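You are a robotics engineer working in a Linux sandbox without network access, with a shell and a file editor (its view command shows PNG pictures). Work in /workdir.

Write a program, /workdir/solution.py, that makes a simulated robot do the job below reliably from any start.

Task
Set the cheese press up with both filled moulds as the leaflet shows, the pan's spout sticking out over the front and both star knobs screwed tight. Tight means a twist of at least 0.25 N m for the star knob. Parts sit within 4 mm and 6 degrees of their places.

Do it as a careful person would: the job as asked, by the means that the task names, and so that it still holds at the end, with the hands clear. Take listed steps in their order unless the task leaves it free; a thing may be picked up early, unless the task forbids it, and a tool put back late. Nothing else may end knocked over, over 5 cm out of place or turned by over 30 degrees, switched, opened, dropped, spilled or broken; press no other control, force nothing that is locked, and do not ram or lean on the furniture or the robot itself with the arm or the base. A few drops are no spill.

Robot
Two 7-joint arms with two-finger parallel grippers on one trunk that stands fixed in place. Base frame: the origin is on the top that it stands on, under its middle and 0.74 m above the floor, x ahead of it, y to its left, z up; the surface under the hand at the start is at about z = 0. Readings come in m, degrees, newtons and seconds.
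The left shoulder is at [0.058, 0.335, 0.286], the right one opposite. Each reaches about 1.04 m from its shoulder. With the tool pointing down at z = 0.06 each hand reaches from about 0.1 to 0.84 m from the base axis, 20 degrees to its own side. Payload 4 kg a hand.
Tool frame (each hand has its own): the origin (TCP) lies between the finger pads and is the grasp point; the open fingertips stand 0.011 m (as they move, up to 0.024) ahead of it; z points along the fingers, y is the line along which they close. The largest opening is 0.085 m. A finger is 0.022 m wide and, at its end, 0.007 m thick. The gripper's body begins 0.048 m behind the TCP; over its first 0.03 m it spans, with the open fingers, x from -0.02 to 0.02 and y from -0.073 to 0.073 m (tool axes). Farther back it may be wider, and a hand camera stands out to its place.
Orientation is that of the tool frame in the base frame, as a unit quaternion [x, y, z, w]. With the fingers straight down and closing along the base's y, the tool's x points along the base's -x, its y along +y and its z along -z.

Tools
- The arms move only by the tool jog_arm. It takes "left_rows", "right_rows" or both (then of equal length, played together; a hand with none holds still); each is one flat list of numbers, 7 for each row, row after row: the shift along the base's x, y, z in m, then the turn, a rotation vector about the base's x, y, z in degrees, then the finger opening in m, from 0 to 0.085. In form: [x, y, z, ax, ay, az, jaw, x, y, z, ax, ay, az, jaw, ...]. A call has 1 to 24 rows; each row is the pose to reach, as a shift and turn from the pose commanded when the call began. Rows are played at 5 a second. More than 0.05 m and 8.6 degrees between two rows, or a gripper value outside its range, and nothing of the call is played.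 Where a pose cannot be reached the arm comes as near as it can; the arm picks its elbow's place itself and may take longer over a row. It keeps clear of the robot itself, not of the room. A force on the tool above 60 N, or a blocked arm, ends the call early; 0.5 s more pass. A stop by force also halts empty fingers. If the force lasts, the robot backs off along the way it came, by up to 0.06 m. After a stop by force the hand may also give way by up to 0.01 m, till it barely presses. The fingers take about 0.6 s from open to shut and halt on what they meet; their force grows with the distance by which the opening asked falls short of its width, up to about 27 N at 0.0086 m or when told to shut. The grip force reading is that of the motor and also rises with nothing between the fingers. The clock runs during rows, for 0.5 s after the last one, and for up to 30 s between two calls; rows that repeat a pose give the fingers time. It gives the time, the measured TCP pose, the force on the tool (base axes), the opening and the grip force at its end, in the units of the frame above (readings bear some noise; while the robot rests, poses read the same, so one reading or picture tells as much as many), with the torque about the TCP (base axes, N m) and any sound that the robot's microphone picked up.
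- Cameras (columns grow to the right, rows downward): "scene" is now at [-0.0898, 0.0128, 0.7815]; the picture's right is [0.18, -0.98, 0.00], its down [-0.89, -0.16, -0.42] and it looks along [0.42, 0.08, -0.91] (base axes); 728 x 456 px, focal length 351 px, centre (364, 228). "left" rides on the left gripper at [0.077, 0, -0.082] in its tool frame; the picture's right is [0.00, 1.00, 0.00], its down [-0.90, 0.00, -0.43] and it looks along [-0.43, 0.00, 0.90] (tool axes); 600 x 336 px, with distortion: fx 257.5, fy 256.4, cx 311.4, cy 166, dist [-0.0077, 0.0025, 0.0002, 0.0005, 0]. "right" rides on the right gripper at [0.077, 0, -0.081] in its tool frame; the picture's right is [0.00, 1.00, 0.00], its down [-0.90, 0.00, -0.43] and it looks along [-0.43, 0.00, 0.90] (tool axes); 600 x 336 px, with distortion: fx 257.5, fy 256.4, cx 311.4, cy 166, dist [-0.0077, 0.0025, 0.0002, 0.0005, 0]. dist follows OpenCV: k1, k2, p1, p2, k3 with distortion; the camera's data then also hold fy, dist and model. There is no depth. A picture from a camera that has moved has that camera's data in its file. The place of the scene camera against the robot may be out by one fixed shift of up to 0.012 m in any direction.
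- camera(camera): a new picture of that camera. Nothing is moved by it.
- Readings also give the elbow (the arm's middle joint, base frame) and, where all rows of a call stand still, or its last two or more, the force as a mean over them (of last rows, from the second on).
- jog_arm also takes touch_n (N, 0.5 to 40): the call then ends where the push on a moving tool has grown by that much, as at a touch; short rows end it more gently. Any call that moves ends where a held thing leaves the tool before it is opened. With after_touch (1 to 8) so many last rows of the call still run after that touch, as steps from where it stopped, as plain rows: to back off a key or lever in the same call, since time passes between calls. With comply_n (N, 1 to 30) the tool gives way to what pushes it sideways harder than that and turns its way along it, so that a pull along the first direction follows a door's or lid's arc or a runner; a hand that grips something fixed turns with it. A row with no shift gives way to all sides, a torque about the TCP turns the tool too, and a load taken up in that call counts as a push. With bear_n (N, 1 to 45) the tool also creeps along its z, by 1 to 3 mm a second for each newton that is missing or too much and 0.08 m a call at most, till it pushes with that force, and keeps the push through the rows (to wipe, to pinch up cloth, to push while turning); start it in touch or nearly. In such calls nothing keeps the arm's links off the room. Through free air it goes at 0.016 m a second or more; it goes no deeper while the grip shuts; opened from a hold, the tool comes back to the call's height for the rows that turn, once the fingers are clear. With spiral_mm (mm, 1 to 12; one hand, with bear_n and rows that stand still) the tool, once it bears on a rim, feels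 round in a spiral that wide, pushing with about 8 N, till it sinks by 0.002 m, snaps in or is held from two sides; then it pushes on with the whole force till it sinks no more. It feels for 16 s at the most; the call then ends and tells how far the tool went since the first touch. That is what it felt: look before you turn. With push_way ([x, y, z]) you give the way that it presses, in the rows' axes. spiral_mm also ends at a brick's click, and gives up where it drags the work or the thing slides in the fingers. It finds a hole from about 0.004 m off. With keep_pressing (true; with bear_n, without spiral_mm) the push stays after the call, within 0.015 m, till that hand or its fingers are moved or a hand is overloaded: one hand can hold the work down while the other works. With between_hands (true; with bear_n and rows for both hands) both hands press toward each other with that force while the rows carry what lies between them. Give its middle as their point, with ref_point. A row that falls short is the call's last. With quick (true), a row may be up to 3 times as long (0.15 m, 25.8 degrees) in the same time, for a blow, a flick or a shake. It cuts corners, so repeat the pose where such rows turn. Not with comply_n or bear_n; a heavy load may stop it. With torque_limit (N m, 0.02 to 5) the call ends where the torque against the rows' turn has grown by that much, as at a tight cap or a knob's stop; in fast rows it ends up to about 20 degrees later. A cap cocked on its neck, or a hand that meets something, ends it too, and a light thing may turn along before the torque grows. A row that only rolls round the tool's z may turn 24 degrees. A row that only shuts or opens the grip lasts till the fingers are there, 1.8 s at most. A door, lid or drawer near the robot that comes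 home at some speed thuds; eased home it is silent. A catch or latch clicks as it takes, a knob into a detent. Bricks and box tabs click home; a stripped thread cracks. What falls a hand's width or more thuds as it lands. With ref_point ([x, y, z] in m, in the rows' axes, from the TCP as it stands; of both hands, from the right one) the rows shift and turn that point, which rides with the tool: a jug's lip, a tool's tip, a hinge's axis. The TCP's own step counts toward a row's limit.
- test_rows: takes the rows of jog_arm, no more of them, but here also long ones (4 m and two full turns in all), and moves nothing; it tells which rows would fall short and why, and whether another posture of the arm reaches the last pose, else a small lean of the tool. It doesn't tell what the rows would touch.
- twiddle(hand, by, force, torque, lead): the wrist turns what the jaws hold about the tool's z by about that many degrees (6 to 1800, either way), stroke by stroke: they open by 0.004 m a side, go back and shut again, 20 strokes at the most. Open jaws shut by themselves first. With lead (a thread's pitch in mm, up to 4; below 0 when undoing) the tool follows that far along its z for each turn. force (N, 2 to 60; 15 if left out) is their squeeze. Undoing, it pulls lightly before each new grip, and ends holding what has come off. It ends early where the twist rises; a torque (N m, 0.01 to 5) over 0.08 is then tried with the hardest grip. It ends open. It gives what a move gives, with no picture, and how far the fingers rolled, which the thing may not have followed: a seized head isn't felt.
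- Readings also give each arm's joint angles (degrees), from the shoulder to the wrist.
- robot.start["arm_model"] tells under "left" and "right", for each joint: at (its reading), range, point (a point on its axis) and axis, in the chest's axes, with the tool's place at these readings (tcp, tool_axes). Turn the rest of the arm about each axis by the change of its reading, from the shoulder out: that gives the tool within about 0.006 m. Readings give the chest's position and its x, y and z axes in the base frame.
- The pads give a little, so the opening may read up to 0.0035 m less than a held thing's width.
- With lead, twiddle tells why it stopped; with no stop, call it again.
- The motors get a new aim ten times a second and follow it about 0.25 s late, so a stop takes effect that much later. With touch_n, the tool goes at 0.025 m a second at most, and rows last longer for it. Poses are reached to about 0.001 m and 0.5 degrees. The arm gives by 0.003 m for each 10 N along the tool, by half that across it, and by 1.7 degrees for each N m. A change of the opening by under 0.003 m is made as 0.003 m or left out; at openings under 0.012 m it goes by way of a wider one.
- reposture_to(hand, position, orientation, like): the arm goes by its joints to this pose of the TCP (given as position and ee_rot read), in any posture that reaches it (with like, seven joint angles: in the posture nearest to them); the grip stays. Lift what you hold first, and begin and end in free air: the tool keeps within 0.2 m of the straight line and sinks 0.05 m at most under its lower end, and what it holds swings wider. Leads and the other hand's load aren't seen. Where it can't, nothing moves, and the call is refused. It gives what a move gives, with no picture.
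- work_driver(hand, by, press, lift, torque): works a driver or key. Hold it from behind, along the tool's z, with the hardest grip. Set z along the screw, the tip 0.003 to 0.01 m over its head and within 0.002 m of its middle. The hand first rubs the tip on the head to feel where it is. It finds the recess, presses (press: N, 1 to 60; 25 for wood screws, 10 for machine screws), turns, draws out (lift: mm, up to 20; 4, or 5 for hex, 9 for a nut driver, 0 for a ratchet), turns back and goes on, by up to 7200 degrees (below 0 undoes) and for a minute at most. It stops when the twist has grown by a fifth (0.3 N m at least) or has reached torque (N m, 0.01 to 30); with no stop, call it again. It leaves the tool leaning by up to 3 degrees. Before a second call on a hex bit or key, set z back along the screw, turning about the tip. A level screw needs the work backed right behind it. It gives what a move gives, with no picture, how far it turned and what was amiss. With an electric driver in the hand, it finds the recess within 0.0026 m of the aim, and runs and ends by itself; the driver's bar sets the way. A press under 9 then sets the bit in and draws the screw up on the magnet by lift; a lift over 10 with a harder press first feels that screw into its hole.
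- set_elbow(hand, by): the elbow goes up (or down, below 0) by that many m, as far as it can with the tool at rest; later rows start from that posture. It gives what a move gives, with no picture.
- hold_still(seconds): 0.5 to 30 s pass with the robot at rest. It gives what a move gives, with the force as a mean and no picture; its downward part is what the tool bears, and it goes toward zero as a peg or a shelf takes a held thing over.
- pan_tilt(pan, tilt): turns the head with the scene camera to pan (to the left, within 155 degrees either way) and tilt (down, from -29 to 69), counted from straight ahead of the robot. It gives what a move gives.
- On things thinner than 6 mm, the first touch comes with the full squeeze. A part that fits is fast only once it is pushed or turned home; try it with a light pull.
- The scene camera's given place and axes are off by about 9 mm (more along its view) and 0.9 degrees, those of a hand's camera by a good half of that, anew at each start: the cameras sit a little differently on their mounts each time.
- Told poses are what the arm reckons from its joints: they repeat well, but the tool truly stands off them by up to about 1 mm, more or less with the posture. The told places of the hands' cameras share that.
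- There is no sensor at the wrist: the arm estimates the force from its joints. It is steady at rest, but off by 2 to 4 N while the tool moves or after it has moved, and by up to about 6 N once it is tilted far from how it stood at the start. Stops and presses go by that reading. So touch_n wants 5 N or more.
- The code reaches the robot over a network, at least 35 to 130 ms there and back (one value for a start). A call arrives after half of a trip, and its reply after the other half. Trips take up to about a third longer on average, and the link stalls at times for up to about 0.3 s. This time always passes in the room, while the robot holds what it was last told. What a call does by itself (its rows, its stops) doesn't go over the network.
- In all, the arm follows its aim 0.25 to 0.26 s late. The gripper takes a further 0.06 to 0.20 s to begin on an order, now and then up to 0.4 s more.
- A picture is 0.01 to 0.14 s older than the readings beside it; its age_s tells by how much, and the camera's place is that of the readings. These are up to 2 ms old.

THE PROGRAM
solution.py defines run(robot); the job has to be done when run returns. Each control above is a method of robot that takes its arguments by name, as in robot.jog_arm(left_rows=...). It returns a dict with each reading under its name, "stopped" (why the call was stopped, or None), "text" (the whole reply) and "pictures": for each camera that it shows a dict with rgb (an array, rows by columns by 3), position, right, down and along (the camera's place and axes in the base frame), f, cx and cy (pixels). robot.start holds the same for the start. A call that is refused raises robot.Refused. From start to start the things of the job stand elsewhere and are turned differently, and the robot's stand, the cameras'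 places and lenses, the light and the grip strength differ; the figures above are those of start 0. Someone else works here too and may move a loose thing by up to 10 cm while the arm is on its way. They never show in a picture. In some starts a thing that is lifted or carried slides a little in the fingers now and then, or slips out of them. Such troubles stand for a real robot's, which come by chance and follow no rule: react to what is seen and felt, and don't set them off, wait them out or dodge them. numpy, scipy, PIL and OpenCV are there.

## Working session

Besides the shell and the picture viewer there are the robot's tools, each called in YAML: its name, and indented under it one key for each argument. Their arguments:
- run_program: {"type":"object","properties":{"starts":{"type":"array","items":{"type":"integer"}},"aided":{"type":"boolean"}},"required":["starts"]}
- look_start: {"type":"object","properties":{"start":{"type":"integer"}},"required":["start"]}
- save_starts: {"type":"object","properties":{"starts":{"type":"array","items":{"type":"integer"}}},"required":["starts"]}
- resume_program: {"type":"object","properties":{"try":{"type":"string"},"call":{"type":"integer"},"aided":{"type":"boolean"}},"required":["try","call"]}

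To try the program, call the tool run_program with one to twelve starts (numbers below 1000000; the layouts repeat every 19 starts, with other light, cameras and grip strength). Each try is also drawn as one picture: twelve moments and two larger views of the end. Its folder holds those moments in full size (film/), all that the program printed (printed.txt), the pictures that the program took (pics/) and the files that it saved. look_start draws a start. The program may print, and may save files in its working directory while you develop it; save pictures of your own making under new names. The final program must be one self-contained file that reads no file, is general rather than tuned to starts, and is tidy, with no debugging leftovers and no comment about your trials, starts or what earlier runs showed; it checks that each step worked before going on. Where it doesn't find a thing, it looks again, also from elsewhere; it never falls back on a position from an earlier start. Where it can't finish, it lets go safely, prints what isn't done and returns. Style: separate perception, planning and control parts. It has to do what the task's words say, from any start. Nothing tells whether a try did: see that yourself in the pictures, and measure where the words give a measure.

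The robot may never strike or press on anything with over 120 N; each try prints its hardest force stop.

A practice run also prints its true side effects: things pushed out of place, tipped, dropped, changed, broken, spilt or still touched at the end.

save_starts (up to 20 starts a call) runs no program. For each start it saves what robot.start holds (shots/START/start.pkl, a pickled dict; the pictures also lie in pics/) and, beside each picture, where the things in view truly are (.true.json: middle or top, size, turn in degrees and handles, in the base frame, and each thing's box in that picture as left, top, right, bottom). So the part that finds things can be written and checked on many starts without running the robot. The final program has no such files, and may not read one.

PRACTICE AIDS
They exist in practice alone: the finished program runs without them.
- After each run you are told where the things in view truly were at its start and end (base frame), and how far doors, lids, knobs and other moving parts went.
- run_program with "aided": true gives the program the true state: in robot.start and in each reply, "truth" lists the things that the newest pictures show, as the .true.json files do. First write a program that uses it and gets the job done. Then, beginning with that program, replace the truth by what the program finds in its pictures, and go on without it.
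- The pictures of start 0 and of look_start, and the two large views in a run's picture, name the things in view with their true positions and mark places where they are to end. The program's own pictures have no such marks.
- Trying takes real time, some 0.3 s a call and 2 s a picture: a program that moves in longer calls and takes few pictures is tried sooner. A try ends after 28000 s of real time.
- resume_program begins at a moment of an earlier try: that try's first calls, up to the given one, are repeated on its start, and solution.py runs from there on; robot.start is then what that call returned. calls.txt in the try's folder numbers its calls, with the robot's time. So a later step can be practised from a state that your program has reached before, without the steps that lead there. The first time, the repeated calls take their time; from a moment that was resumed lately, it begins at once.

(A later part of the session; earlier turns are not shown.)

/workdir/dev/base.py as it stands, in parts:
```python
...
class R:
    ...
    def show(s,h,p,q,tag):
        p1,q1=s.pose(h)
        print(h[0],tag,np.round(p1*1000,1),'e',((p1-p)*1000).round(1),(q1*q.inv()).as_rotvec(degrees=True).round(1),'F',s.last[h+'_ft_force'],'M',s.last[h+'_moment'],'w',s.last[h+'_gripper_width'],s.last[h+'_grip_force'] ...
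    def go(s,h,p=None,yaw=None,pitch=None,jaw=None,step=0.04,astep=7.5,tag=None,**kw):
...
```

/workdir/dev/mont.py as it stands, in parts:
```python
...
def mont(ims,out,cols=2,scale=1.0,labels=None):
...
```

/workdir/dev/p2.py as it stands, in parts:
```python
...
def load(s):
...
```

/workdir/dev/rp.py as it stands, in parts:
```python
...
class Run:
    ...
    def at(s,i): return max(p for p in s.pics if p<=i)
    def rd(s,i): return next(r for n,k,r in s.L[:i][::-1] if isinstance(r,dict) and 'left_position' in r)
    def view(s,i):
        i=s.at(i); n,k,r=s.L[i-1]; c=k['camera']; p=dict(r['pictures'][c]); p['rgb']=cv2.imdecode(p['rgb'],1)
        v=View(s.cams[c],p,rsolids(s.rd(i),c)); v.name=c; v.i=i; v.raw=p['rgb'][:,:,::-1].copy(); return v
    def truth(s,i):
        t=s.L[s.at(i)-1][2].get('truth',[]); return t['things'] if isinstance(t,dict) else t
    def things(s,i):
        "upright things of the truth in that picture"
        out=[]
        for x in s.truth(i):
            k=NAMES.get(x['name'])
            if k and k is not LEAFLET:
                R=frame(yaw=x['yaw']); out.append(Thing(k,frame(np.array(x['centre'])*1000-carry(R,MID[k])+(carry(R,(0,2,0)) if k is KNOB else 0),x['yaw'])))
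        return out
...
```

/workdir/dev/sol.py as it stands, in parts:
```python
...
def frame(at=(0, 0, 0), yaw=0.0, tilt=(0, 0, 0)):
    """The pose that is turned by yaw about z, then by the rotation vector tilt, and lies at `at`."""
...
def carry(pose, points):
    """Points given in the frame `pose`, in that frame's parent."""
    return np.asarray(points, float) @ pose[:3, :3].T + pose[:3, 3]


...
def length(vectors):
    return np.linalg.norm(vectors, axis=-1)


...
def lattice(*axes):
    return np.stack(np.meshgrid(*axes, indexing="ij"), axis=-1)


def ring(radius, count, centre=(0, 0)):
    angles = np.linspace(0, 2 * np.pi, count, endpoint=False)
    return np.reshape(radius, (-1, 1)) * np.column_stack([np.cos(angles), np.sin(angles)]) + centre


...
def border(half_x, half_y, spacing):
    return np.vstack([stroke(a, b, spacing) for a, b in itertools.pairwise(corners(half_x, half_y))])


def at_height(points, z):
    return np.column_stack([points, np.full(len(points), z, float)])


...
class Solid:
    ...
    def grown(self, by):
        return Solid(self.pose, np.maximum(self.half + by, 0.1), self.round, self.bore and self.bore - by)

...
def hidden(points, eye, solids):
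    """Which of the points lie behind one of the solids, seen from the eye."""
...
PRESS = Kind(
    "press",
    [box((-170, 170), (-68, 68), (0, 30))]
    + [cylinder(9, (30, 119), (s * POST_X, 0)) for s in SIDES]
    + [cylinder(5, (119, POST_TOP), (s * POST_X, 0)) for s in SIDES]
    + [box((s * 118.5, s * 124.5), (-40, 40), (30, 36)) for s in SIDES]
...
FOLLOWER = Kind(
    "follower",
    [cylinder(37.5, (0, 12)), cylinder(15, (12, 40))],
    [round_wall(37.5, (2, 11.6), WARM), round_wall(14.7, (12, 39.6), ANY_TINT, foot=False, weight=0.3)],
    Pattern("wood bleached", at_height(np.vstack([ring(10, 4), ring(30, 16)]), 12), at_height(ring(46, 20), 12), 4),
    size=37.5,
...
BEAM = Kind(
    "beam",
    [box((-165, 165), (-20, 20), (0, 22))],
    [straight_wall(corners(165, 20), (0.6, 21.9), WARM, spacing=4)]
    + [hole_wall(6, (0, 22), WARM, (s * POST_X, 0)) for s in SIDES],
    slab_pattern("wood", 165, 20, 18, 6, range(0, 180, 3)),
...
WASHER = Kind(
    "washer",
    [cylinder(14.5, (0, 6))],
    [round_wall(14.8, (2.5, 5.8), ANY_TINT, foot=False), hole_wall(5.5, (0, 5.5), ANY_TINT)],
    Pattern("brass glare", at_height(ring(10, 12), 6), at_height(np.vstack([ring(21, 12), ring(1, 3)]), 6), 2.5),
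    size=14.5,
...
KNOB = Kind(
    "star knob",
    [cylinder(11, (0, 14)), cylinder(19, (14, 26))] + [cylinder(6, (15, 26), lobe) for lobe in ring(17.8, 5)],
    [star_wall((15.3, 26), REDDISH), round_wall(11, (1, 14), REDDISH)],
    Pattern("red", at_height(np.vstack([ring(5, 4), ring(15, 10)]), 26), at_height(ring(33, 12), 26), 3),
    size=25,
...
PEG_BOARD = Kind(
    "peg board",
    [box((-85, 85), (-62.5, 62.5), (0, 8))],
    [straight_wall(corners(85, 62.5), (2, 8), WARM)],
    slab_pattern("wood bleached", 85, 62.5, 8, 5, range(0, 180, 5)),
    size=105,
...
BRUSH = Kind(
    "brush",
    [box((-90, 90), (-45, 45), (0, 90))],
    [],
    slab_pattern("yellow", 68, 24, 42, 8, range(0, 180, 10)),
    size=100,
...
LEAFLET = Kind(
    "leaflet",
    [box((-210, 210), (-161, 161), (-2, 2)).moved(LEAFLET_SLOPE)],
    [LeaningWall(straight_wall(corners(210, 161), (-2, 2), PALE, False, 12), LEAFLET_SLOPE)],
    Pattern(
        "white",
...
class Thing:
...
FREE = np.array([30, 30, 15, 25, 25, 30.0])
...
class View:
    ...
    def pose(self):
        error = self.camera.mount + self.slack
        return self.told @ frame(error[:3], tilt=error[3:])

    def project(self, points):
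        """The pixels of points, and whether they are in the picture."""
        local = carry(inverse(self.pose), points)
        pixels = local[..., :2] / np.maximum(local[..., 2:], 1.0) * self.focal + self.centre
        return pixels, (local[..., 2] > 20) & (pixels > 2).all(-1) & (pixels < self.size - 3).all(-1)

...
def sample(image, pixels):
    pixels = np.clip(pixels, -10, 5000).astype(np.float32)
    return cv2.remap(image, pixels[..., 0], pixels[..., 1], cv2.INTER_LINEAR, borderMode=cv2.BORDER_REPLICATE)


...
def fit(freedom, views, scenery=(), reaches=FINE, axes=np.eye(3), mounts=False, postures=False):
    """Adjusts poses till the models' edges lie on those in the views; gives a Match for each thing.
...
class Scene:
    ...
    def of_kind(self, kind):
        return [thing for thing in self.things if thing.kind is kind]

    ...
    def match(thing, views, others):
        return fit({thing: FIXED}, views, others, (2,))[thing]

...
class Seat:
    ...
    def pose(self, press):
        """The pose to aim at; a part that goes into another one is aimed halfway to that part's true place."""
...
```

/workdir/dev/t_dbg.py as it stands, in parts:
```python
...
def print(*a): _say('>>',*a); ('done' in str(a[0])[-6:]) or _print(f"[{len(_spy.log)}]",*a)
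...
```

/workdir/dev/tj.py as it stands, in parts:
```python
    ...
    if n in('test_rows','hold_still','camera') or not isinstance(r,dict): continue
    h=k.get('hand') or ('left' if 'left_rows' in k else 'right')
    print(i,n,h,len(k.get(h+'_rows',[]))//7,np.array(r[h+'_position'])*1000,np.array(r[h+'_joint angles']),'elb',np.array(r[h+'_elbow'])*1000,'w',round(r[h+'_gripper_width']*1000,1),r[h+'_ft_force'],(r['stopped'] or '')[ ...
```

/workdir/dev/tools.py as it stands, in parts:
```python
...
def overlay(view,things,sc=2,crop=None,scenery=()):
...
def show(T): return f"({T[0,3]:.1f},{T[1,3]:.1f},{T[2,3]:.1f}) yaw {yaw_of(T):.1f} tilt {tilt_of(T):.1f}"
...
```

```bash
cd /workdir/dev && cat ../runs/018_start36/printed.txt; grep -n "washer" ../runs/018_start36/trace.txt | cut -c1-200 | tail -42
```

```text
[104] whey pan: INJECTED at [315.  50.  52.] row 26/27
[180] cheese mould: it is not where it was
[221] cheese mould: INJECTED at [315. 105.  77.] row 24/27
[433] beam: INJECTED at [538. 205.  45.] row 3/30
[522] washer: INJECTED at [ 315. -165.  123.] row 12/19
[611] washer: INJECTED at [482.  31.  48.] row 12/32
[642] washer: it is not where it was
[683] washer: it is not where it was
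[718] washer: there is no way to take it
[738] washer: there is no way to take it
[754] washer: there is no way to take it
[786] washer: there is no way to take it
[805] washer: there is no way to take it
[805] Giving up: the washer was tried too often
[808] Not done: washer, star knob, star knob
cpu 543 calls 808
105:[522] >> washer: INJECTED at [ 315. -165.  123.] row 12/19
106:[542]  find washer (304.6,-164.3,0.0) y0.0 t0.0
107:[542]  hunted washer (304.6,-164.3,0.0) y0.0 t0.0 err[-0.4 -0.3  0. ] tilt 0.0/180
108:[542] plan washer (304.6,-164.3,0.0) y0.0 t0.0 left lean 12 to (315.1,-90.4,141.0) y14.9 t0.0 open 42 cost 1.37 t 674.7
109:[553]  confirm washer True (305.1,-164.9,0.0) y0.0 t0.0 ['0.86/36'] err[ 0.1 -0.9  0. ] tilt 0.0/180
110:[558]  confirm washer True (304.9,-164.6,0.0) y0.0 t0.0 ['0.86/36'] err[-0.1 -0.6  0. ] tilt 0.0/180
115:[586]  confirm washer True (315.2,-90.3,141.0) y14.8 t0.0 ['0.61/28', '0.40/31', '0.53/28'] err[ 0.2 -0.3  0. ] tilt 0.0/180
116:[586] >> washer: done
117:[586] plan washer (551.6,-218.6,0.0) y0.0 t0.0 right lean 12 to (315.5,189.6,141.0) y59.9 t0.0 open 42 cost 1.02 t 724.9
118:[596]  confirm washer True (550.9,-218.2,0.0) y0.0 t0.0 ['0.86/36'] err[-0.1 -1.2  0. ] tilt 0.0/0
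119:[601]  confirm washer True (550.5,-218.2,0.0) y0.0 t0.0 ['0.78/36'] err[-0.5 -1.2  0. ] tilt 0.0/0
122:[611] >> washer: INJECTED at [482.  31.  48.] row 12/32
123:[630]  find washer (325.4,-23.1,148.9) y103.2 t46.9
124:[630]  hunted washer (325.4,-23.1,148.9) y103.2 t46.9 err[12.5 67.6  7. ] tilt 46.9/180
125:[630] plan washer (325.4,-23.1,148.9) y103.2 t46.9 right lean 23 to (440.0,100.0,10.0) y-150.0 t0.0 open 42 cost 0.44 t 785.6
126:[642]  confirm washer False (325.4,-23.1,148.9) y103.2 t46.9 ['0.02/38'] err[12.5 67.6  7. ] tilt 46.9/180
127:[642] >> washer: it is not where it was
128:[659]  find washer None
129:[675]  find washer (508.8,-64.5,8.0) y-3.8 t0.0
130:[675]  hunted washer (508.8,-64.5,8.0) y-3.8 t0.0 err[ -7.2  28.5 -40. ] tilt 0.0/1
131:[675] plan washer (508.8,-64.5,8.0) y-3.8 t0.0 left lean 0 to (315.5,189.6,141.0) y-30.1 t0.0 open 42 cost 2.77 t 899.6
132:[683]  confirm washer False (508.8,-64.5,8.0) y-3.8 t0.0 ['0.12/21'] err[ -7.2  28.5 -40. ] tilt 0.0/1
133:[683] >> washer: it is not where it was
134:[702]  find washer None
135:[718]  find washer (240.4,45.2,46.7) y-137.4 t89.8
136:[718]  hunted washer (240.4,45.2,46.7) y-137.4 t89.8 err[-74.4 132.2 -97.3] tilt 89.8/180
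137:[718] >> washer: there is no way to take it
138:[738]  find washer (242.8,51.4,17.8) y-161.4 t111.6
139:[738]  hunted washer (242.8,51.4,17.8) y-161.4 t111.6 err[ -75.   141.4 -127.3] tilt 111.6/180
140:[738] >> washer: there is no way to take it
141:[754]  find washer (251.2,55.5,55.9) y53.5 t83.6
142:[754]  hunted washer (251.2,55.5,55.9) y53.5 t83.6 err[-63.7 148.5 -87.7] tilt 83.6/180
143:[754] >> washer: there is no way to take it
144:[770]  find washer None
145:[786]  find washer (270.7,-43.5,30.0) y0.0 t0.0
146:[786]  hunted washer (270.7,-43.5,30.0) y0.0 t0.0 err[ -44.3   46.5 -111. ] tilt 0.0/180
147:[786] >> washer: there is no way to take it
148:[805]  find washer (275.8,79.7,107.5) y16.1 t59.9
149:[805]  hunted washer (275.8,79.7,107.5) y16.1 t59.9 err[-37.1 171.2 -35. ] tilt 59.9/180
150:[805] >> washer: there is no way to take it
151:[805] >> Giving up: the washer was tried too often
152:[808] >> Not done: washer, star knob, star knob
```

```bash
cd /workdir/dev && python rp.py 018_start36 2 1.15 600-632; python - <<'E'
from rp import *
R=Run('018_start36',False)
for i in R.pics:
    if 600<i<810:
        w=[(np.round(np.array(x['centre'])*1000).tolist(),x['tilt']) for x in R.truth(i) if 'washer' in x['name']]
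        print(i,w,end='; ')
E
tail -5 ../runs/018_start36/calls.txt; ls ../runs/018_start36/film
```

```text
601 [([551.0, -217.0, 3.0], 0), ([315.0, -90.0, 144.0], 180)]; 603 [([551.0, -217.0, 3.0], 0), ([315.0, -90.0, 144.0], 180)]; 616 []; 620 []; 624 []; 628 []; 630 []; 642 []; 644 []; 649 []; 653 []; 657 []; 659 []; 661 []; 665 []; 669 []; 673 []; 675 []; 683 []; 688 []; 692 []; 696 []; 700 []; 702 []; 704 []; 708 []; 712 []; 716 []; 718 []; 722 []; 728 []; 732 []; 736 []; 738 []; 740 []; 744 []; 748 []; 752 []; 754 []; 756 []; 760 []; 764 []; 768 []; 770 []; 772 []; 776 []; 780 []; 784 []; 786 []; 791 []; 795 []; 799 []; 803 []; 805 []; 803 1254.2 s hold_still
804 1254.3 s camera
805 1284.4 s test_rows
806 1290.1 s jog_arm
807 1291.0 s jog_arm
00_0s.png
01_94s.png
02_226s.png
03_391s.png
04_498s.png
05_636s.png
06_829s.png
07_900s.png
08_999s.png
09_1091s.png
10_1183s.png
11_1291s.png
```

View /workdir/v/a.png

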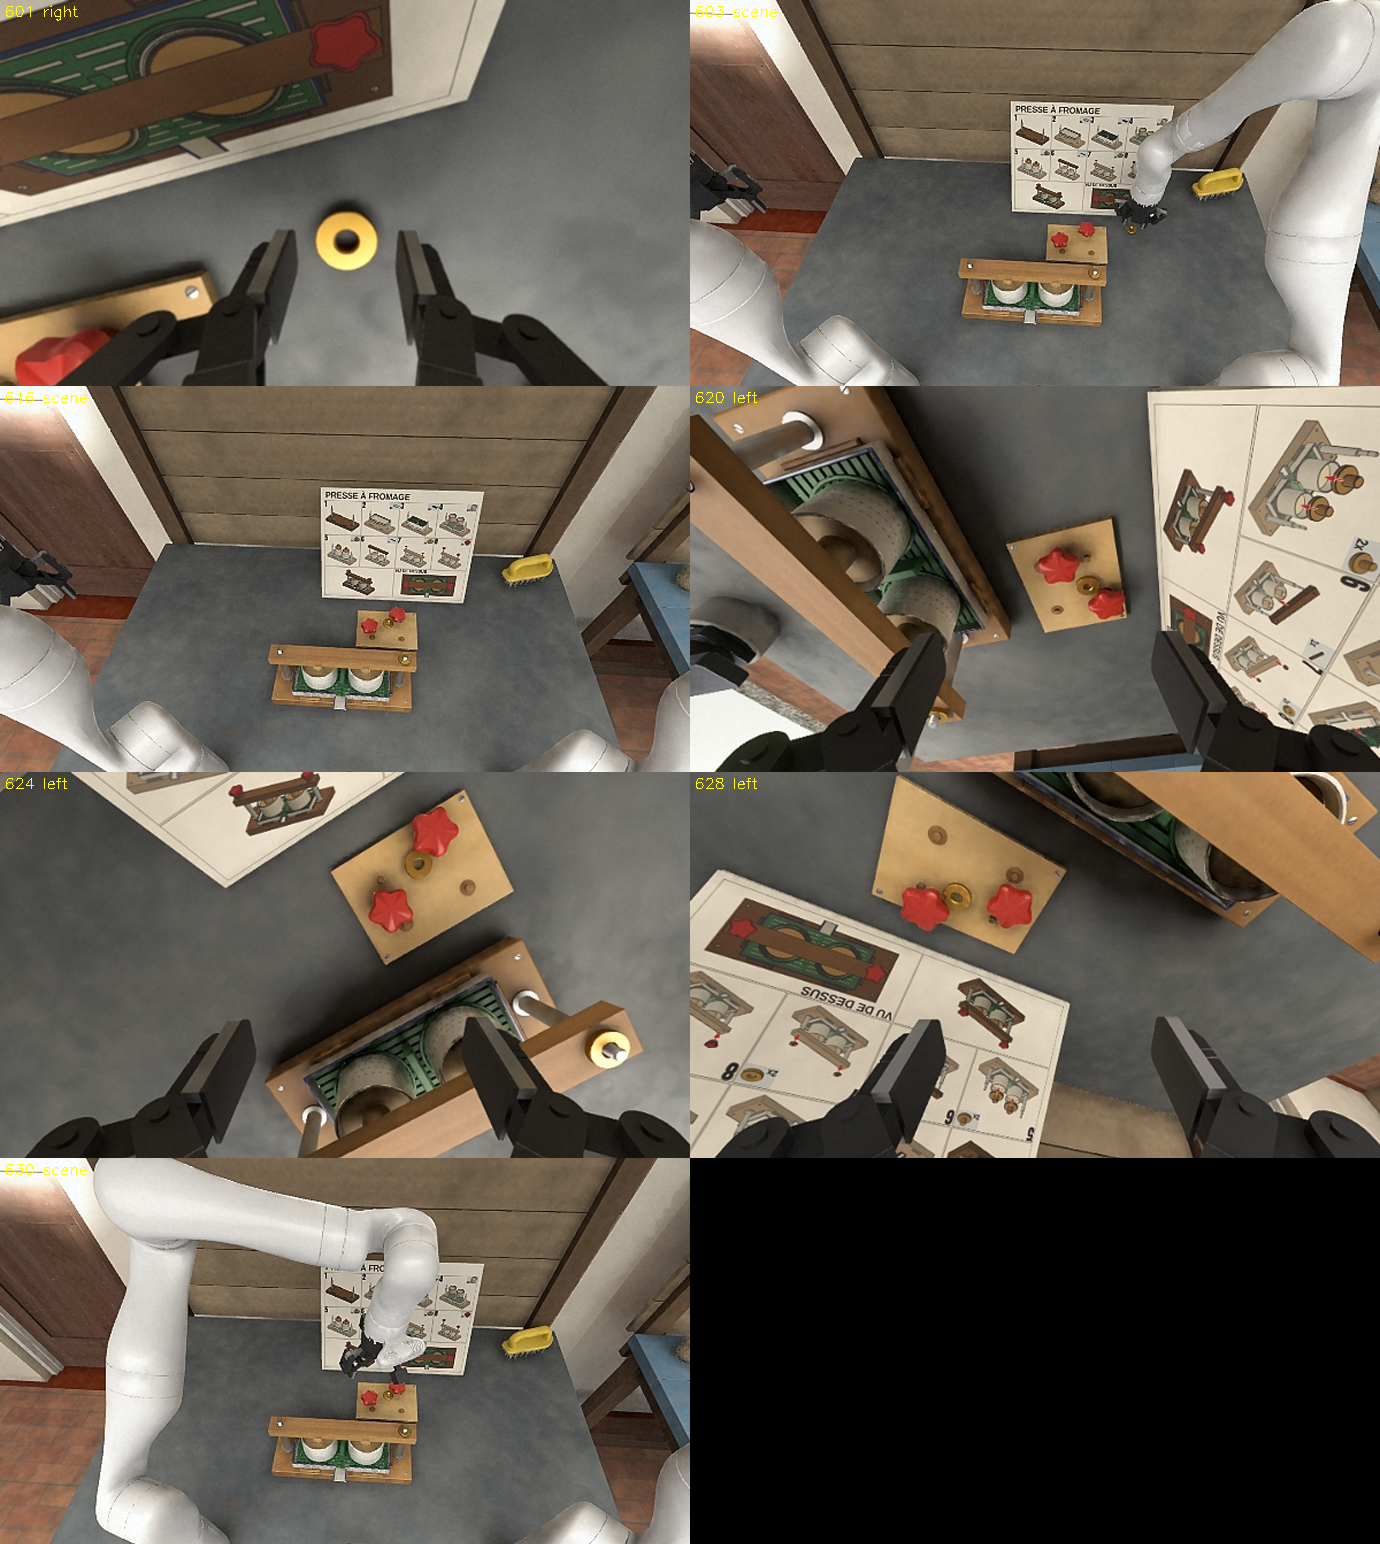

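```bash
cd /workdir/dev && python rp.py 018_start36 2 1.3 665 683; python - <<'E'
from rp import *
R=Run('018_start36',False)
print([(x['name'],x['centre']) for x in R.truth(624)])
print([(x['name'],x['centre']) for x in R.truth(603)])
print(R.L[623][2].keys())
E
grep -n "peg" ../src/*.py | head; cat ../shots/0/*scene*.true.json | python -c "
import json,sys
d=json.load(sys.stdin)
for t in (d['things'] if isinstance(d,dict) else d): print(t)" | cut -c1-260
```

```text
[]
[('whey pan', [0.302, 0.051, 0.041]), ('draining grid', [0.315, 0.05, 0.049]), ('filled cheese mould', [0.317, 0.106, 0.071]), ('wooden follower', [0.316, 0.107, 0.098]), ('thick washer', [0.551, -0.217, 0.003]), ('filled cheese mould', [0.316, -0.006, 0.071]), ('wooden follower', [0.315, -0.006, 0.098]), ('thick washer', [0.315, -0.09, 0.144]), ('press beam', [0.315, 0.05, 0.13]), ('star knob', [0.484, -0.013, 0.022]), ('star knob', [0.523, -0.085, 0.022]), ('leaflet', [0.696, -0.074, 0.133]), ('scrubbing brush', [0.719, -0.487, 0.042])]
dict_keys(['stopped', 'text', 'taken', 'truth', 'pictures'])
../src/b_models.py:230:    "peg board",
../src/d_scene.py:5:# Heights on which a part may lie flat: table, peg board, press, pan, grid, curd, follower, beam.cat: '../shots/0/*scene*.true.json': No such file or directory
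Traceback (most recent call last):
  File "<string>", line 3, in <module>
    d=json.load(sys.stdin)
json.decoder.JSONDecodeError: Expecting value: line 1 column 1 (char 0)
```

View /workdir/v/a.png

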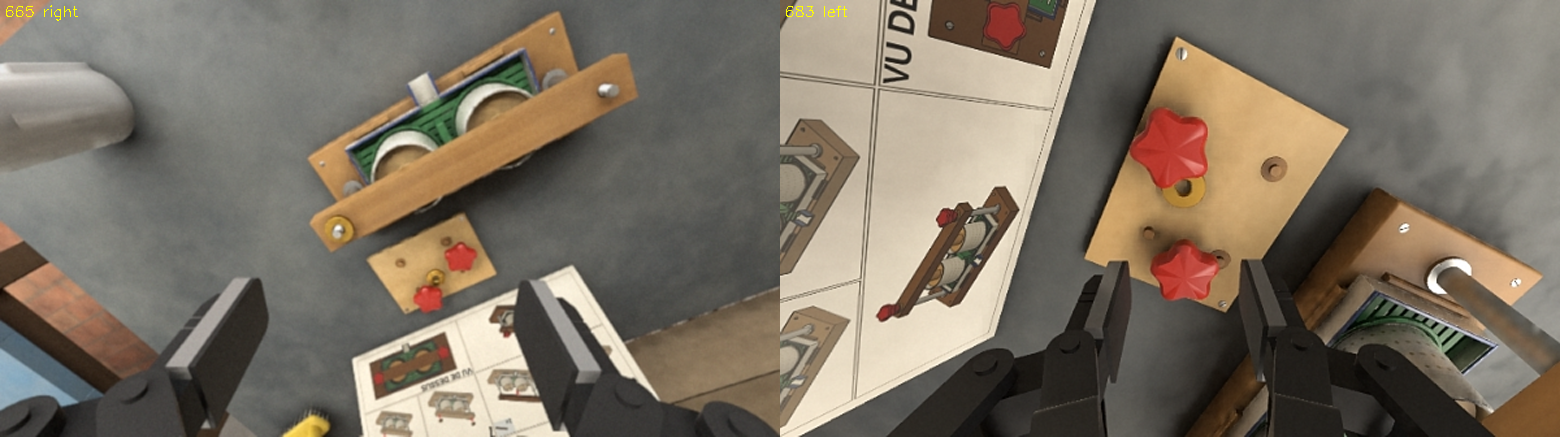

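```bash
cd /workdir/runs && for d in 012* 015* 016* 017*; do echo "== $d: $(grep -c . $d/calls.txt) calls"; grep -v "^cpu\|set up" $d/printed.txt | cut -c1-130 | head -12; done
```

```text
== 012_start1: 81 calls
parked [-33.1, 8.5, 20.9, 98.9, -3.3, 73.3, 4.7] [-51.1, 8.5, -0.3, 98.5, 0.0, 73.1, 0.9] [289.8 609.6 300.6]
parked [98.0, -9.2, 147.4, 99.5, 5.2, 73.0, -1.9] [-48.1, 8.4, 2.8, 98.7, 0.0, 72.9, 1.0] [ 290.2 -610.4  299.9]
== 012_start10: 79 calls
parked [-23.9, 8.8, 32.0, 99.5, -5.1, 73.2, 7.1] [-48.2, 8.4, 3.1, 98.7, -0.5, 72.9, 1.3] [289.8 609.7 299.7]
parked [-24.1, 8.9, 31.8, 99.3, -5.2, 73.4, 7.0] [-49.6, 8.6, 1.6, 98.6, -0.5, 73.0, 1.3] [ 290.1 -610.5  299.7]
== 012_start12: 80 calls
parked [1.0, 13.1, 64.6, 100.0, -12.4, 74.9, 16.1] [-50.5, 8.6, 0.2, 98.4, 0.1, 73.2, 0.7] [289.8 610.2 300.4]
parked [-8.9, 10.1, 50.0, 100.0, -8.0, 73.4, 10.8] [-49.3, 8.4, 1.7, 98.6, -0.3, 73.0, 1.1] [ 290.3 -609.7  300.6]
== 012_start2: 79 calls
parked [-103.2, 22.0, -71.7, 96.8, 21.1, 77.1, -22.2] [-52.6, 8.5, -2.1, 98.6, 0.3, 73.0, 0.5] [289.7 609.7 300.1]
parked [-39.1, 8.4, 13.9, 98.9, -2.2, 72.9, 3.4] [-39.1, 8.4, 13.9, 98.9, -2.2, 72.9, 3.4] [ 290.3 -610.9  299.4]
== 012_start3: 78 calls
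parked [-39.4, 8.3, 13.5, 99.1, -2.1, 72.9, 2.9] [-39.4, 8.3, 13.5, 99.1, -2.1, 72.9, 2.9] [289.3 609.8 299.4]
parked [-6.4, 10.8, 53.8, 99.9, -9.2, 73.9, 11.9] [-51.3, 8.5, -0.7, 98.6, 0.3, 72.9, 0.4] [ 290.4 -610.3  300.2]
== 012_start4: 80 calls
parked [-37.3, 8.5, 15.8, 98.9, -2.4, 73.1, 3.4] [-37.3, 8.5, 15.8, 98.9, -2.4, 73.1, 3.4] [290.  610.4 299.6]
parked [-104.6, 43.2, -99.9, 96.9, 42.4, 91.8, -47.6] [-51.8, 8.3, -1.3, 98.6, 0.3, 72.9, 0.6] [ 289.9 -609.2  300.7]
== 012_start8: 78 calls
parked [-33.9, 8.4, 19.9, 99.1, -3.0, 73.2, 4.1] [-33.9, 8.4, 19.9, 99.1, -3.0, 73.2, 4.1] [289.4 610.5 300.4]
parked [-22.4, 9.0, 33.6, 99.3, -5.3, 73.5, 6.9] [-50.4, 8.7, 0.5, 98.5, -0.1, 73.1, 0.9] [ 289.8 -610.1  299.5]
== 012_start9: 78 calls
parked [-40.7, 8.5, 11.9, 98.7, -1.9, 73.3, 2.8] [-40.7, 8.5, 11.9, 98.7, -1.9, 73.3, 2.8] [289.5 610.  300.2]
parked [-6.8, 10.7, 53.0, 100.0, -9.0, 73.7, 11.7] [-50.8, 8.4, -0.2, 98.7, 0.2, 72.8, 0.5] [ 289.9 -609.6  299.9]
== 015_start0: 575 calls
[331] beam: the beam slipped out of the left hand
[414] washer: the washer slipped out of the right hand
[571] star knob: screwing was stopped: the grip shut on nothing
[572] Giving up: the right arm was stopped: stopped in row 3 (right hand): the held thing left the tool; the commanded pose is now
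[576] Not done: star knob, star knob
== 015_start1: 696 calls
[265] follower: it does not sit in its place
[322] follower: it does not sit in its place
[375] follower: it does not sit in its place
[439] follower: the right arm was stopped: stopped in row 1 (right hand): the force on the tool passed its limit at 69 N (the read
[502] follower: the left arm was stopped: stopped in row 1 (left hand): the force on the tool passed its limit at 71 N (the readin
[563] follower: the left arm was stopped: stopped in row 1 (left hand): the force on the tool passed its limit at 74 N (the readin
[626] follower: the left arm was stopped: stopped in row 1 (left hand): the force on the tool passed its limit at 67 N (the readin
[689] follower: the left arm was stopped: stopped in row 1 (left hand): the force on the tool passed its limit at 71 N (the readin
[689] Giving up: the left arm was stopped: stopped in row 1 (left hand): the force on the tool passed its limit at 71 N (the readi
[697] Not done: follower, follower, beam, washer, washer, star knob, star knob
== 015_start2: 353 calls
[316] beam: it is not where it was
Traceback (most recent call last):
  File "solution.py", line 1957, in run
    try: _run(_spy)
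         ~~~~^^^^^^
  File "solution.py", line 1902, in run
    job.work()
    ~~~~~~~~^^
  File "solution.py", line 1699, in work
    self.serve(seat)
    ~~~~~~~~~~^^^^^^
  File "solution.py", line 1738, in serve
== 015_start3: 1353 calls
[235] follower: it is not where it was
[310] follower: the follower slipped out of the left hand
[490] follower: a follower is nowhere to be seen
[634] follower: a follower is nowhere to be seen
[778] follower: a follower is nowhere to be seen
[922] follower: a follower is nowhere to be seen
[1066] follower: a follower is nowhere to be seen
[1210] follower: a follower is nowhere to be seen
[1354] follower: a follower is nowhere to be seen
[1354] Giving up: a follower is nowhere to be seen
[1354] Not done: follower, beam, washer, washer, star knob, star knob
== 016_start10: 522 calls
[181] washer: the washer slipped out of the right hand
knob z [ 314.3 -290.2  146.5] err[-0.7  1.8  0.5] tilt 0.0/0
w 46.4 m0 0.05 undo 0.28 -0.41 -0.35 -0.11 0.03 0.03 -0.48 -0.44 0.05 -0.31 0.02 0.01 -0.06 -0.07 -0.03 -0.11
redo -0.01 0.06 0.14 0.16 -0.22 -0.10 0.23 0.26 0.04 0.02 0.39
knob z [314.3  -9.6 145.7] err[-0.7  2.4 -0.3] tilt 0.0/0
w 46.4 m0 0.11 undo 0.28 -0.07 -0.36 -0.36 -0.37 -0.33 -0.04 -0.28 -0.41 -0.22 0.12 0.07 -0.10 -0.02 -0.06 -0.01
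redo -0.05 0.05 0.04 0.38 0.25 0.28 0.69 0.41 0.22 0.48 0.31
== 016_start2: 293 calls
[146] washer: the right hand found 0 mm instead of the washer
[228] washer: the left hand found 0 mm instead of the washer
[273] washer: the washer slipped out of the left hand
[274] washer: the left arm was stopped: stopped in row 1 (left hand): the held thing left the tool; the commanded pose is now the 
[291] washer: there is no way to take it
[291] washer: there is no way to take it
[291] washer: there is no way to take it
[291] washer: there is no way to take it
[291] washer: there is no way to take it
[291] Giving up: the washer was tried too often
[294] Not done: washer, star knob, star knob
== 016_start4: 467 calls
[182] washer: the washer slipped out of the right hand
knob z [ 315.2 -189.8  146.3] err[1.2 2.2 0.3] tilt 0.0/0
w 46.1 m0 0.01 undo 0.14 0.43 0.16 -0.05 -0.21 -0.01 -0.41 -0.19 -0.49 -0.42 -0.04 -0.32 0.25 0.06 -0.02 -0.04
redo 0.20 0.38 0.58 0.10 0.75 0.32 0.32 0.33 0.66 0.16 0.60
knob z [315.   90.  145.9] err[-2.  -1.  -0.1] tilt 0.0/0
w 46.1 m0 0.12 undo 0.41 -0.14 -0.14 0.06 -0.40 -0.57 -0.56 -0.27 -0.12 -0.21 -0.07 0.21 0.01 0.03 0.02 0.01
redo 0.18 0.33 0.41 -0.11 0.59 0.71 0.64 0.69 0.64 0.61 0.57
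== 017_start23: 483 calls
[160] draining grid: it does not sit in its place
[484] Giving up: a follower is nowhere to be seen
[484] Not done: follower, beam, washer, washer, star knob, star knob
== 017_start24: 565 calls
[544] star knob: screwing was stopped: the grip shut on nothing
[545] star knob: the right arm was stopped: stopped in row 2 (right hand): the held thing left the tool; the commanded pose is now
== 017_start25: 583 calls
== 017_start26: 674 calls
[94] whey pan: it is not where it was
[134] whey pan: the whey pan slipped out of the left hand
[438] washer: the washer slipped out of the left hand
== 017_start27: 74 calls
[72] Giving up: the right arm was stopped: stopped in row 2 (right hand): the force on the tool passed its limit at 81 N (the read
[75] Not done: whey pan, draining grid, cheese mould, cheese mould, follower, follower, beam, washer, washer, star knob, star knob
== 017_start28: 583 calls
[248] follower: it is not where it was
== 017_start29: 606 calls
[323] beam: it is not where it was
== 017_start31: 616 calls
[339] beam: it is not where it was
```

```bash
cd /workdir/dev && python - <<'E'
from rp import *
import re
for run,i in (('015_start0',414),('016_start10',181),('016_start2',273),('016_start4',182),('017_start26',438),('017_start26',134),('015_start0',331),('015_start3',310)):
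    L=pickle.load(open(f'/workdir/runs/{run}/log.pkl','rb'))
    print('==',run,i)
    for j in range(i-6,i):
        n,k,r=L[j]
        if n=='jog_arm' and isinstance(r,dict):
            h='left' if 'left_rows' in k else 'right'
            print('  ',j+1,len(k[h+'_rows'])//7,'rows t',r['time_s'],np.round(np.array(r[h+'_position'])*1000),r[h+'_gripper_width'],r[h+'_grip_force'],(r['stopped'] or '')[:60],r.get('heard',''))
    T=[l[:110] for l in open(f'/workdir/runs/{run}/trace.txt') if ' find ' in l and i<int(l[1:l.index(']')])<i+60][:2] if os.path.exists(f'/workdir/runs/{run}/trace.txt') else ''
    print('  ',T)
E
```

```text
== 015_start0 414
   409 1 rows t 519.4 [394.  63.  37.] 0.0424 0.1  
   410 1 rows t 520.2 [396.  64.  37.] 0.0424 0.1  
   411 3 rows t 521.4 [396.  64.  26.] 0.0424 0.1  
   412 1 rows t 523.1 [396.  64.  26.] 0.0296 26.8  
   414 23 rows t 525.9 [380.   7.  90.] 0.0 19.5 stopped in row 7 (right hand): the held thing left the tool; 
   ['[435]  find washer (390.4,45.3,0.0) y0.1 t0.0\n']
== 016_start10 181
   176 1 rows t 238.8 [466. -88.  36.] 0.0424 0.1  
   177 1 rows t 239.5 [466. -89.  38.] 0.0424 0.1  
   178 3 rows t 240.7 [466. -89.  26.] 0.0424 0.2  
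   179 1 rows t 241.9 [466. -89.  26.] 0.03 22.5  
   181 18 rows t 246.8 [358. -10. 196.] 0.0 18.2 stopped in row 17 (right hand): the held thing left the tool thud
   ['[199]  find washer (437.1,-0.6,0.0) y1.7 t0.0\n']
== 016_start2 273
   268 1 rows t 359.5 [ 410. -144.   52.] 0.0416 0.1  
   269 1 rows t 360.3 [ 409. -144.   52.] 0.0416 0.1  
   270 5 rows t 361.9 [ 408. -144.   31.] 0.0416 0.1  
   271 1 rows t 363.0 [ 409. -144.   31.] 0.0291 43.0  
   273 24 rows t 369.6 [356. 161. 198.] 0.0122 5.4  
   ['[291]  find washer None\n', '[291]  find washer (303.9,202.9,69.3) y38.8 t73.3\n']
== 016_start4 182
   177 1 rows t 249.6 [ 128. -412.   39.] 0.0416 0.0  
   178 1 rows t 250.4 [ 128. -412.   39.] 0.0416 0.1  
   179 3 rows t 251.6 [ 128. -412.   27.] 0.0416 0.1  
   180 1 rows t 253.1 [ 128. -412.   28.] 0.0293 29.3  
   182 24 rows t 255.9 [ 129. -411.   70.] 0.0 23.3 stopped in row 2 (right hand): the held thing left the tool; 
   ['[192]  find washer (130.3,-398.9,0.0) y-0.2 t0.0\n']
== 017_start26 438
   433 1 rows t 527.3 [ 355. -190.   37.] 0.0424 0.1  
   434 1 rows t 528.3 [ 356. -189.   37.] 0.0424 0.0  
   435 3 rows t 529.4 [ 356. -189.   24.] 0.0424 0.1  
   436 1 rows t 530.9 [ 356. -189.   24.] 0.03 29.4  
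   438 15 rows t 534.9 [ 315. -159.  194.] 0.0 15.7 stopped in row 13 (left hand): the held thing left the tool; thud
   ['[458]  find washer (327.4,-169.4,0.0) y0.0 t0.0\n']
== 017_start26 134
   129 1 rows t 175.7 [356. 433.  54.] 0.0239 0.1  
   130 1 rows t 176.4 [356. 434.  55.] 0.0239 0.0  
   131 5 rows t 178.0 [356. 434.  34.] 0.0239 0.1  
   132 1 rows t 179.3 [356. 434.  34.] 0.0027 24.7  
   134 24 rows t 183.2 [356. 433. 117.] 0.0 22.0 stopped in row 4 (left hand): the held thing left the tool;  
   ['[152]  find whey pan (302.4,437.3,0.0) y-100.7 t0.0\n']
== 015_start0 331
   326 1 rows t 423.0 [598. 244.  53.] 0.056 0.1  
   327 1 rows t 423.9 [597. 245.  53.] 0.056 0.0  
   328 6 rows t 425.7 [597. 245.  26.] 0.056 0.1  
   329 1 rows t 427.2 [597. 245.  26.] 0.04 27.0  
   331 24 rows t 430.6 [515. 194.  78.] 0.0 15.7 stopped in row 8 (left hand): the held thing left the tool;  
   ['[349]  find beam (555.9,220.4,0.0) y103.2 t0.0\n']
== 015_start3 310
   305 1 rows t 375.8 [ 434. -100.   71.] 0.0388 0.2  
   306 1 rows t 376.6 [ 435. -102.   72.] 0.0388 0.0  
   307 6 rows t 378.3 [ 434. -101.   42.] 0.0388 0.0  
   308 1 rows t 379.5 [ 434. -101.   42.] 0.03 23.6  
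   310 22 rows t 383.9 [422.  87. 117.] 0.0 19.0 stopped in row 14 (left hand): the held thing left the tool; 
   ['[328]  find follower None\n', '[328]  find follower None\n']
```

```bash
cd /workdir/dev && nproc && cat > q6.py <<'E'
"colour statistics of washers and wood in logged views"
from rp import *
from multiprocessing import Pool
def one(name):
    R=Run(name); out=[]
    for i in R.pics:
        T=R.things(i)
        if not T: continue
        v=R.view(i); tr=R.truth(i); eye=v.pose[:3,3]
        for t in T+[x for x in R.S.things if x.kind in (PRESS,PEG_BOARD)]:
            P={WASHER:at_height(ring(10,12),6),BEAM:at_height(lattice(np.arange(-110,111,20),[-10,10]).reshape(-1,2),22),FOLLOWER:at_height(ring(27,12),12),PRESS:at_height(lattice([-155,155],[-50,-35,35,50]).reshape(-1,2),30),PEG_BOARD:at_height(border(70,50,25),8)}.get(t.kind)
            if P is None: continue
            if t.kind is WASHER and (min(abs(t.at[2]),abs(t.at[2]-141))>1 or length(t.at-eye)>(500 if v.name!='scene' else 1)): continue
            P=carry(t.pose,P); px,sh=v.project(P)
            sh&=~hidden(P,eye,v.robot_solids+[s.grown(2) for o in T+[R.S.press] if o is not t for s in o.solids]+[s.grown(-1) for s in t.solids])
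            if sh.sum()<6: continue
            c=np.median(sample(v.image,px[sh][None])[0],axis=0); l=np.log(c+.04)
            out.append((t.kind.name,l[0]-l[1],l[1]-l[2],np.log(c.mean()+.04),name,i))
    return out
if __name__=='__main__':
    names=[os.path.basename(d) for d in sorted(glob.glob('/workdir/runs/01[78]*')) if 'start27' not in d]
    D=sum(Pool(4).map(one,names),[]); pickle.dump(D,open('/tmp/col.pkl','wb'))
E
time python q6.py && python - <<'E'
import pickle,numpy as np,cv2
D=pickle.load(open('/tmp/col.pkl','rb'))
im=np.full((700,1400,3),255,np.uint8); C={'washer':(0,0,255),'beam':(255,0,0),'follower':(0,160,0),'press':(200,200,0),'peg board':(0,0,0)}
for k,a,b,c,*_ in sorted(D,key=lambda d:d[0]=='washer'):
    cv2.circle(im,(int(50+a*900),int(650-b*330)),2,C[k],-1); cv2.circle(im,(int(1000+c*250),int(650-(b-2*a)*330-150)),2,C[k],-1)
for x in np.arange(0,.7,.1): cv2.putText(im,f'{x:.1f}',(int(50+x*900),690),0,.5,0)
for y in np.arange(0,2,.2): cv2.putText(im,f'{y:.1f}',(5,int(650-y*330)),0,.5,0)
for y in np.arange(-.4,1.4,.2): cv2.putText(im,f'{y:.1f}',(720,int(500-y*330)),0,.5,0)
for x in np.arange(-1,1.5,.5): cv2.putText(im,f'{x:.1f}',(int(1000+x*250),690),0,.5,0)
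cv2.imwrite('/workdir/v/a.png',im)
E
```

```text
2
real	2m46.911s
user	5m19.041s
sys	0m3.091s
```

View /workdir/v/a.png

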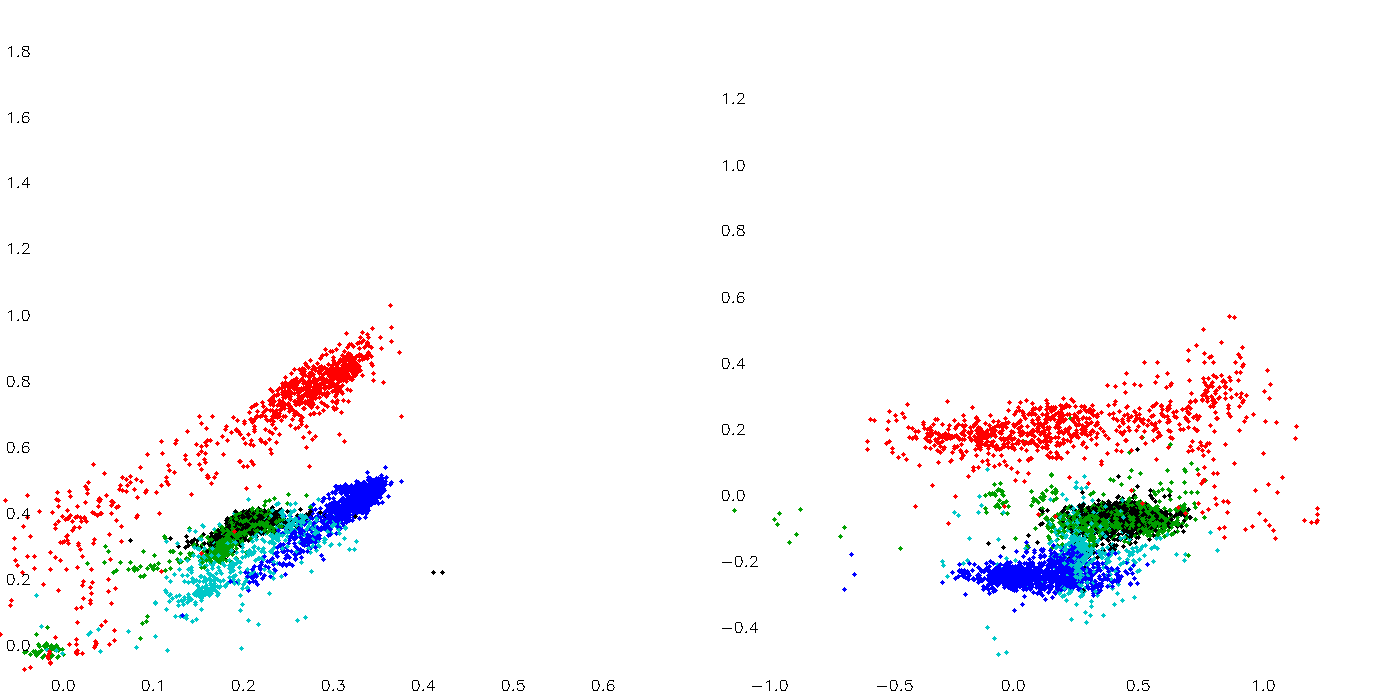

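```bash
cd /workdir/dev && python - <<'E'
from rp import *
R=Run('018_start36'); S=R.S
T=[t for t in R.things(603) if not (t.kind is WASHER and t.at[2]<10) and t.kind is not KNOB]
S.things=[t for t in S.things if t.kind in (PRESS,PEG_BOARD,BRUSH,LEAFLET,KNOB)]+T
print([(show(t.pose)) for t in S.things if t.kind in (KNOB,PEG_BOARD)])
w=Thing(WASHER,frame((508.8,-64.5,8)))
V=[R.view(i) for i in (620,624,628,683)]
ims=[overlay(v,[w,*S.of_kind(KNOB)],5,10,S.things) for v in V]
m=fit({w:FREE},V,S.things); print(show(w.pose),m,[S.match(w,[v],S.things).share for v in V])
ims+=[overlay(v,[w,*S.of_kind(KNOB)],5,10,S.things) for v in V]
mont([cv2.resize(i,(360,int(360*i.shape[0]/i.shape[1]))) for i in ims],'/workdir/v/a.png',4,1,list('abcdefgh'))
E
```

```text
['(490.7,-60.6,0.0) yaw 90.0 tilt 0.0', '(483.0,-12.1,8.0) yaw 7.2 tilt 0.0', '(525.5,-85.8,8.0) yaw 35.1 tilt 0.0']
(508.8,-65.2,6.4) yaw 0.0 tilt 0.7 {Thing(kind=Kind(name='washer', solids=[Solid(pose=array([[1., 0., 0., 0.],
       [0., 1., 0., 0.],
       [0., 0., 1., 3.],
       [0., 0., 0., 1.]]), half=array([14.5, 14.5,  3. ]), round=True, bore=0.0)], walls=[Wall(outline=array([[ 14.8 ,   0.  ],
       [ 14.56,   2.64],
       [ 13.86,   5.2 ],
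       [ 12.71,   7.59],
       [ 11.15,   9.74],
       [  9.23,  11.57],
       [  7.01,  13.03],
       [  4.57,  14.08],
       [  1.99,  14.67],
       [ -0.66,  14.79],
       [ -3.29,  14.43],
       [ -5.82,  13.61],
       [ -8.15,  12.35],
       [-10.23,  10.7 ],
       [-11.97,   8.7 ],
       [-13.33,   6.42],
       [-14.27,   3.94],
       [-14.74,   1.33],
       [-14.74,  -1.33],
       [-14.27,  -3.94],
       [-13.33,  -6.42],
       [-11.97,  -8.7 ],
       [-10.23, -10.7 ],
       [ -8.15, -12.35],
       [ -5.82, -13.61],
       [ -3.29, -14.43],
       [ -0.66, -14.79],
       [  1.99, -14.67],
       [  4.57, -14.08],
       [  7.01, -13.03],
       [  9.23, -11.57],
       [ 11.15,  -9.74],
       [ 12.71,  -7.59],
       [ 13.86,  -5.2 ],
       [ 14.56,  -2.64]]), outward=array([[ 1.  ,  0.  ],
       [ 0.98,  0.18],
       [ 0.94,  0.35],
       [ 0.86,  0.51],
       [ 0.75,  0.66],
       [ 0.62,  0.78],
       [ 0.47,  0.88],
       [ 0.31,  0.95],
       [ 0.13,  0.99],
       [-0.04,  1.  ],
       [-0.22,  0.97],
       [-0.39,  0.92],
       [-0.55,  0.83],
       [-0.69,  0.72],
       [-0.81,  0.59],
       [-0.9 ,  0.43],
       [-0.96,  0.27],
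       [-1.  ,  0.09],
       [-1.  , -0.09],
       [-0.96, -0.27],
       [-0.9 , -0.43],
       [-0.81, -0.59],
       [-0.69, -0.72],
       [-0.55, -0.83],
       [-0.39, -0.92],
       [-0.22, -0.97],
       [-0.04, -1.  ],
       [ 0.13, -0.99],
       [ 0.31, -0.95],
       [ 0.47, -0.88],
       [ 0.62, -0.78],
       [ 0.75, -0.66],
       [ 0.86, -0.51],
       [ 0.94, -0.35],
       [ 0.98, -0.18]]), z=(2.5, 5.8), tint=array([0., 0., 0.]), foot=False, radius=14.8, weight=1.0, lip=0.0), Wall(outline=array([[ 5.5 ,  0.  ],
       [ 5.08,  2.1 ],
       [ 3.89,  3.89],
       [ 2.1 ,  5.08],
       [ 0.  ,  5.5 ],
       [-2.1 ,  5.08],
       [-3.89,  3.89],
       [-5.08,  2.1 ],
       [-5.5 ,  0.  ],
       [-5.08, -2.1 ],
       [-3.89, -3.89],
       [-2.1 , -5.08],
       [-0.  , -5.5 ],
       [ 2.1 , -5.08],
       [ 3.89, -3.89],
       [ 5.08, -2.1 ]]), outward=array([[-1.  , -0.  ],
       [-0.92, -0.38],
       [-0.71, -0.71],
       [-0.38, -0.92],
       [-0.  , -1.  ],
       [ 0.38, -0.92],
       [ 0.71, -0.71],
       [ 0.92, -0.38],
       [ 1.  , -0.  ],
       [ 0.92,  0.38],
       [ 0.71,  0.71],
       [ 0.38,  0.92],
       [ 0.  ,  1.  ],
       [-0.38,  0.92],
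       [-0.71,  0.71],
       [-0.92,  0.38]]), z=(0, 5.5), tint=array([0., 0., 0.]), foot=False, radius=0.0, weight=1.0, lip=0.0)], pattern=Pattern(colours='brass glare', inside=array([[ 10.  ,   0.  ,   6.  ],
       [  8.66,   5.  ,   6.  ],
       [  5.  ,   8.66,   6.  ],
       [  0.  ,  10.  ,   6.  ],
       [ -5.  ,   8.66,   6.  ],
       [ -8.66,   5.  ,   6.  ],
       [-10.  ,   0.  ,   6.  ],
       [ -8.66,  -5.  ,   6.  ],
       [ -5.  ,  -8.66,   6.  ],
       [ -0.  , -10.  ,   6.  ],
       [  5.  ,  -8.66,   6.  ],
       [  8.66,  -5.  ,   6.  ]]), outside=array([[ 21.  ,   0.  ,   6.  ],
       [ 18.19,  10.5 ,   6.  ],
       [ 10.5 ,  18.19,   6.  ],
       [  0.  ,  21.  ,   6.  ],
       [-10.5 ,  18.19,   6.  ],
       [-18.19,  10.5 ,   6.  ],
       [-21.  ,   0.  ,   6.  ],
       [-18.19, -10.5 ,   6.  ],
       [-10.5 , -18.19,   6.  ],
       [ -0.  , -21.  ,   6.  ],
       [ 10.5 , -18.19,   6.  ],
       [ 18.19, -10.5 ,   6.  ],
       [  1.  ,   0.  ,   6.  ],
       [ -0.5 ,   0.87,   6.  ],
       [ -0.5 ,  -0.87,   6.  ]]), cell=2.5, yaws=(0,)), size=14.5, height=6, spins=(0, 15, 30, 45, 60, 75, 90, 105, 120, 135, 150, 165, 180, 195, 210, 225, 240, 255, 270, 285, 300, 315, 330, 345), round=True), pose=array([[  1.  ,  -0.  ,   0.01, 508.76],
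       [  0.  ,   1.  ,   0.01, -65.2 ],
       [ -0.01,  -0.01,   1.  ,   6.38],
       [  0.  ,   0.  ,   0.  ,   1.  ]])): Match(expected=np.float64(106.0), found=np.float64(71.30000000000001))} [np.float64(0.7177419354838709), np.float64(0.6695906432748538), np.float64(0.6111111111111112), np.float64(0.13944223107569723)]
```

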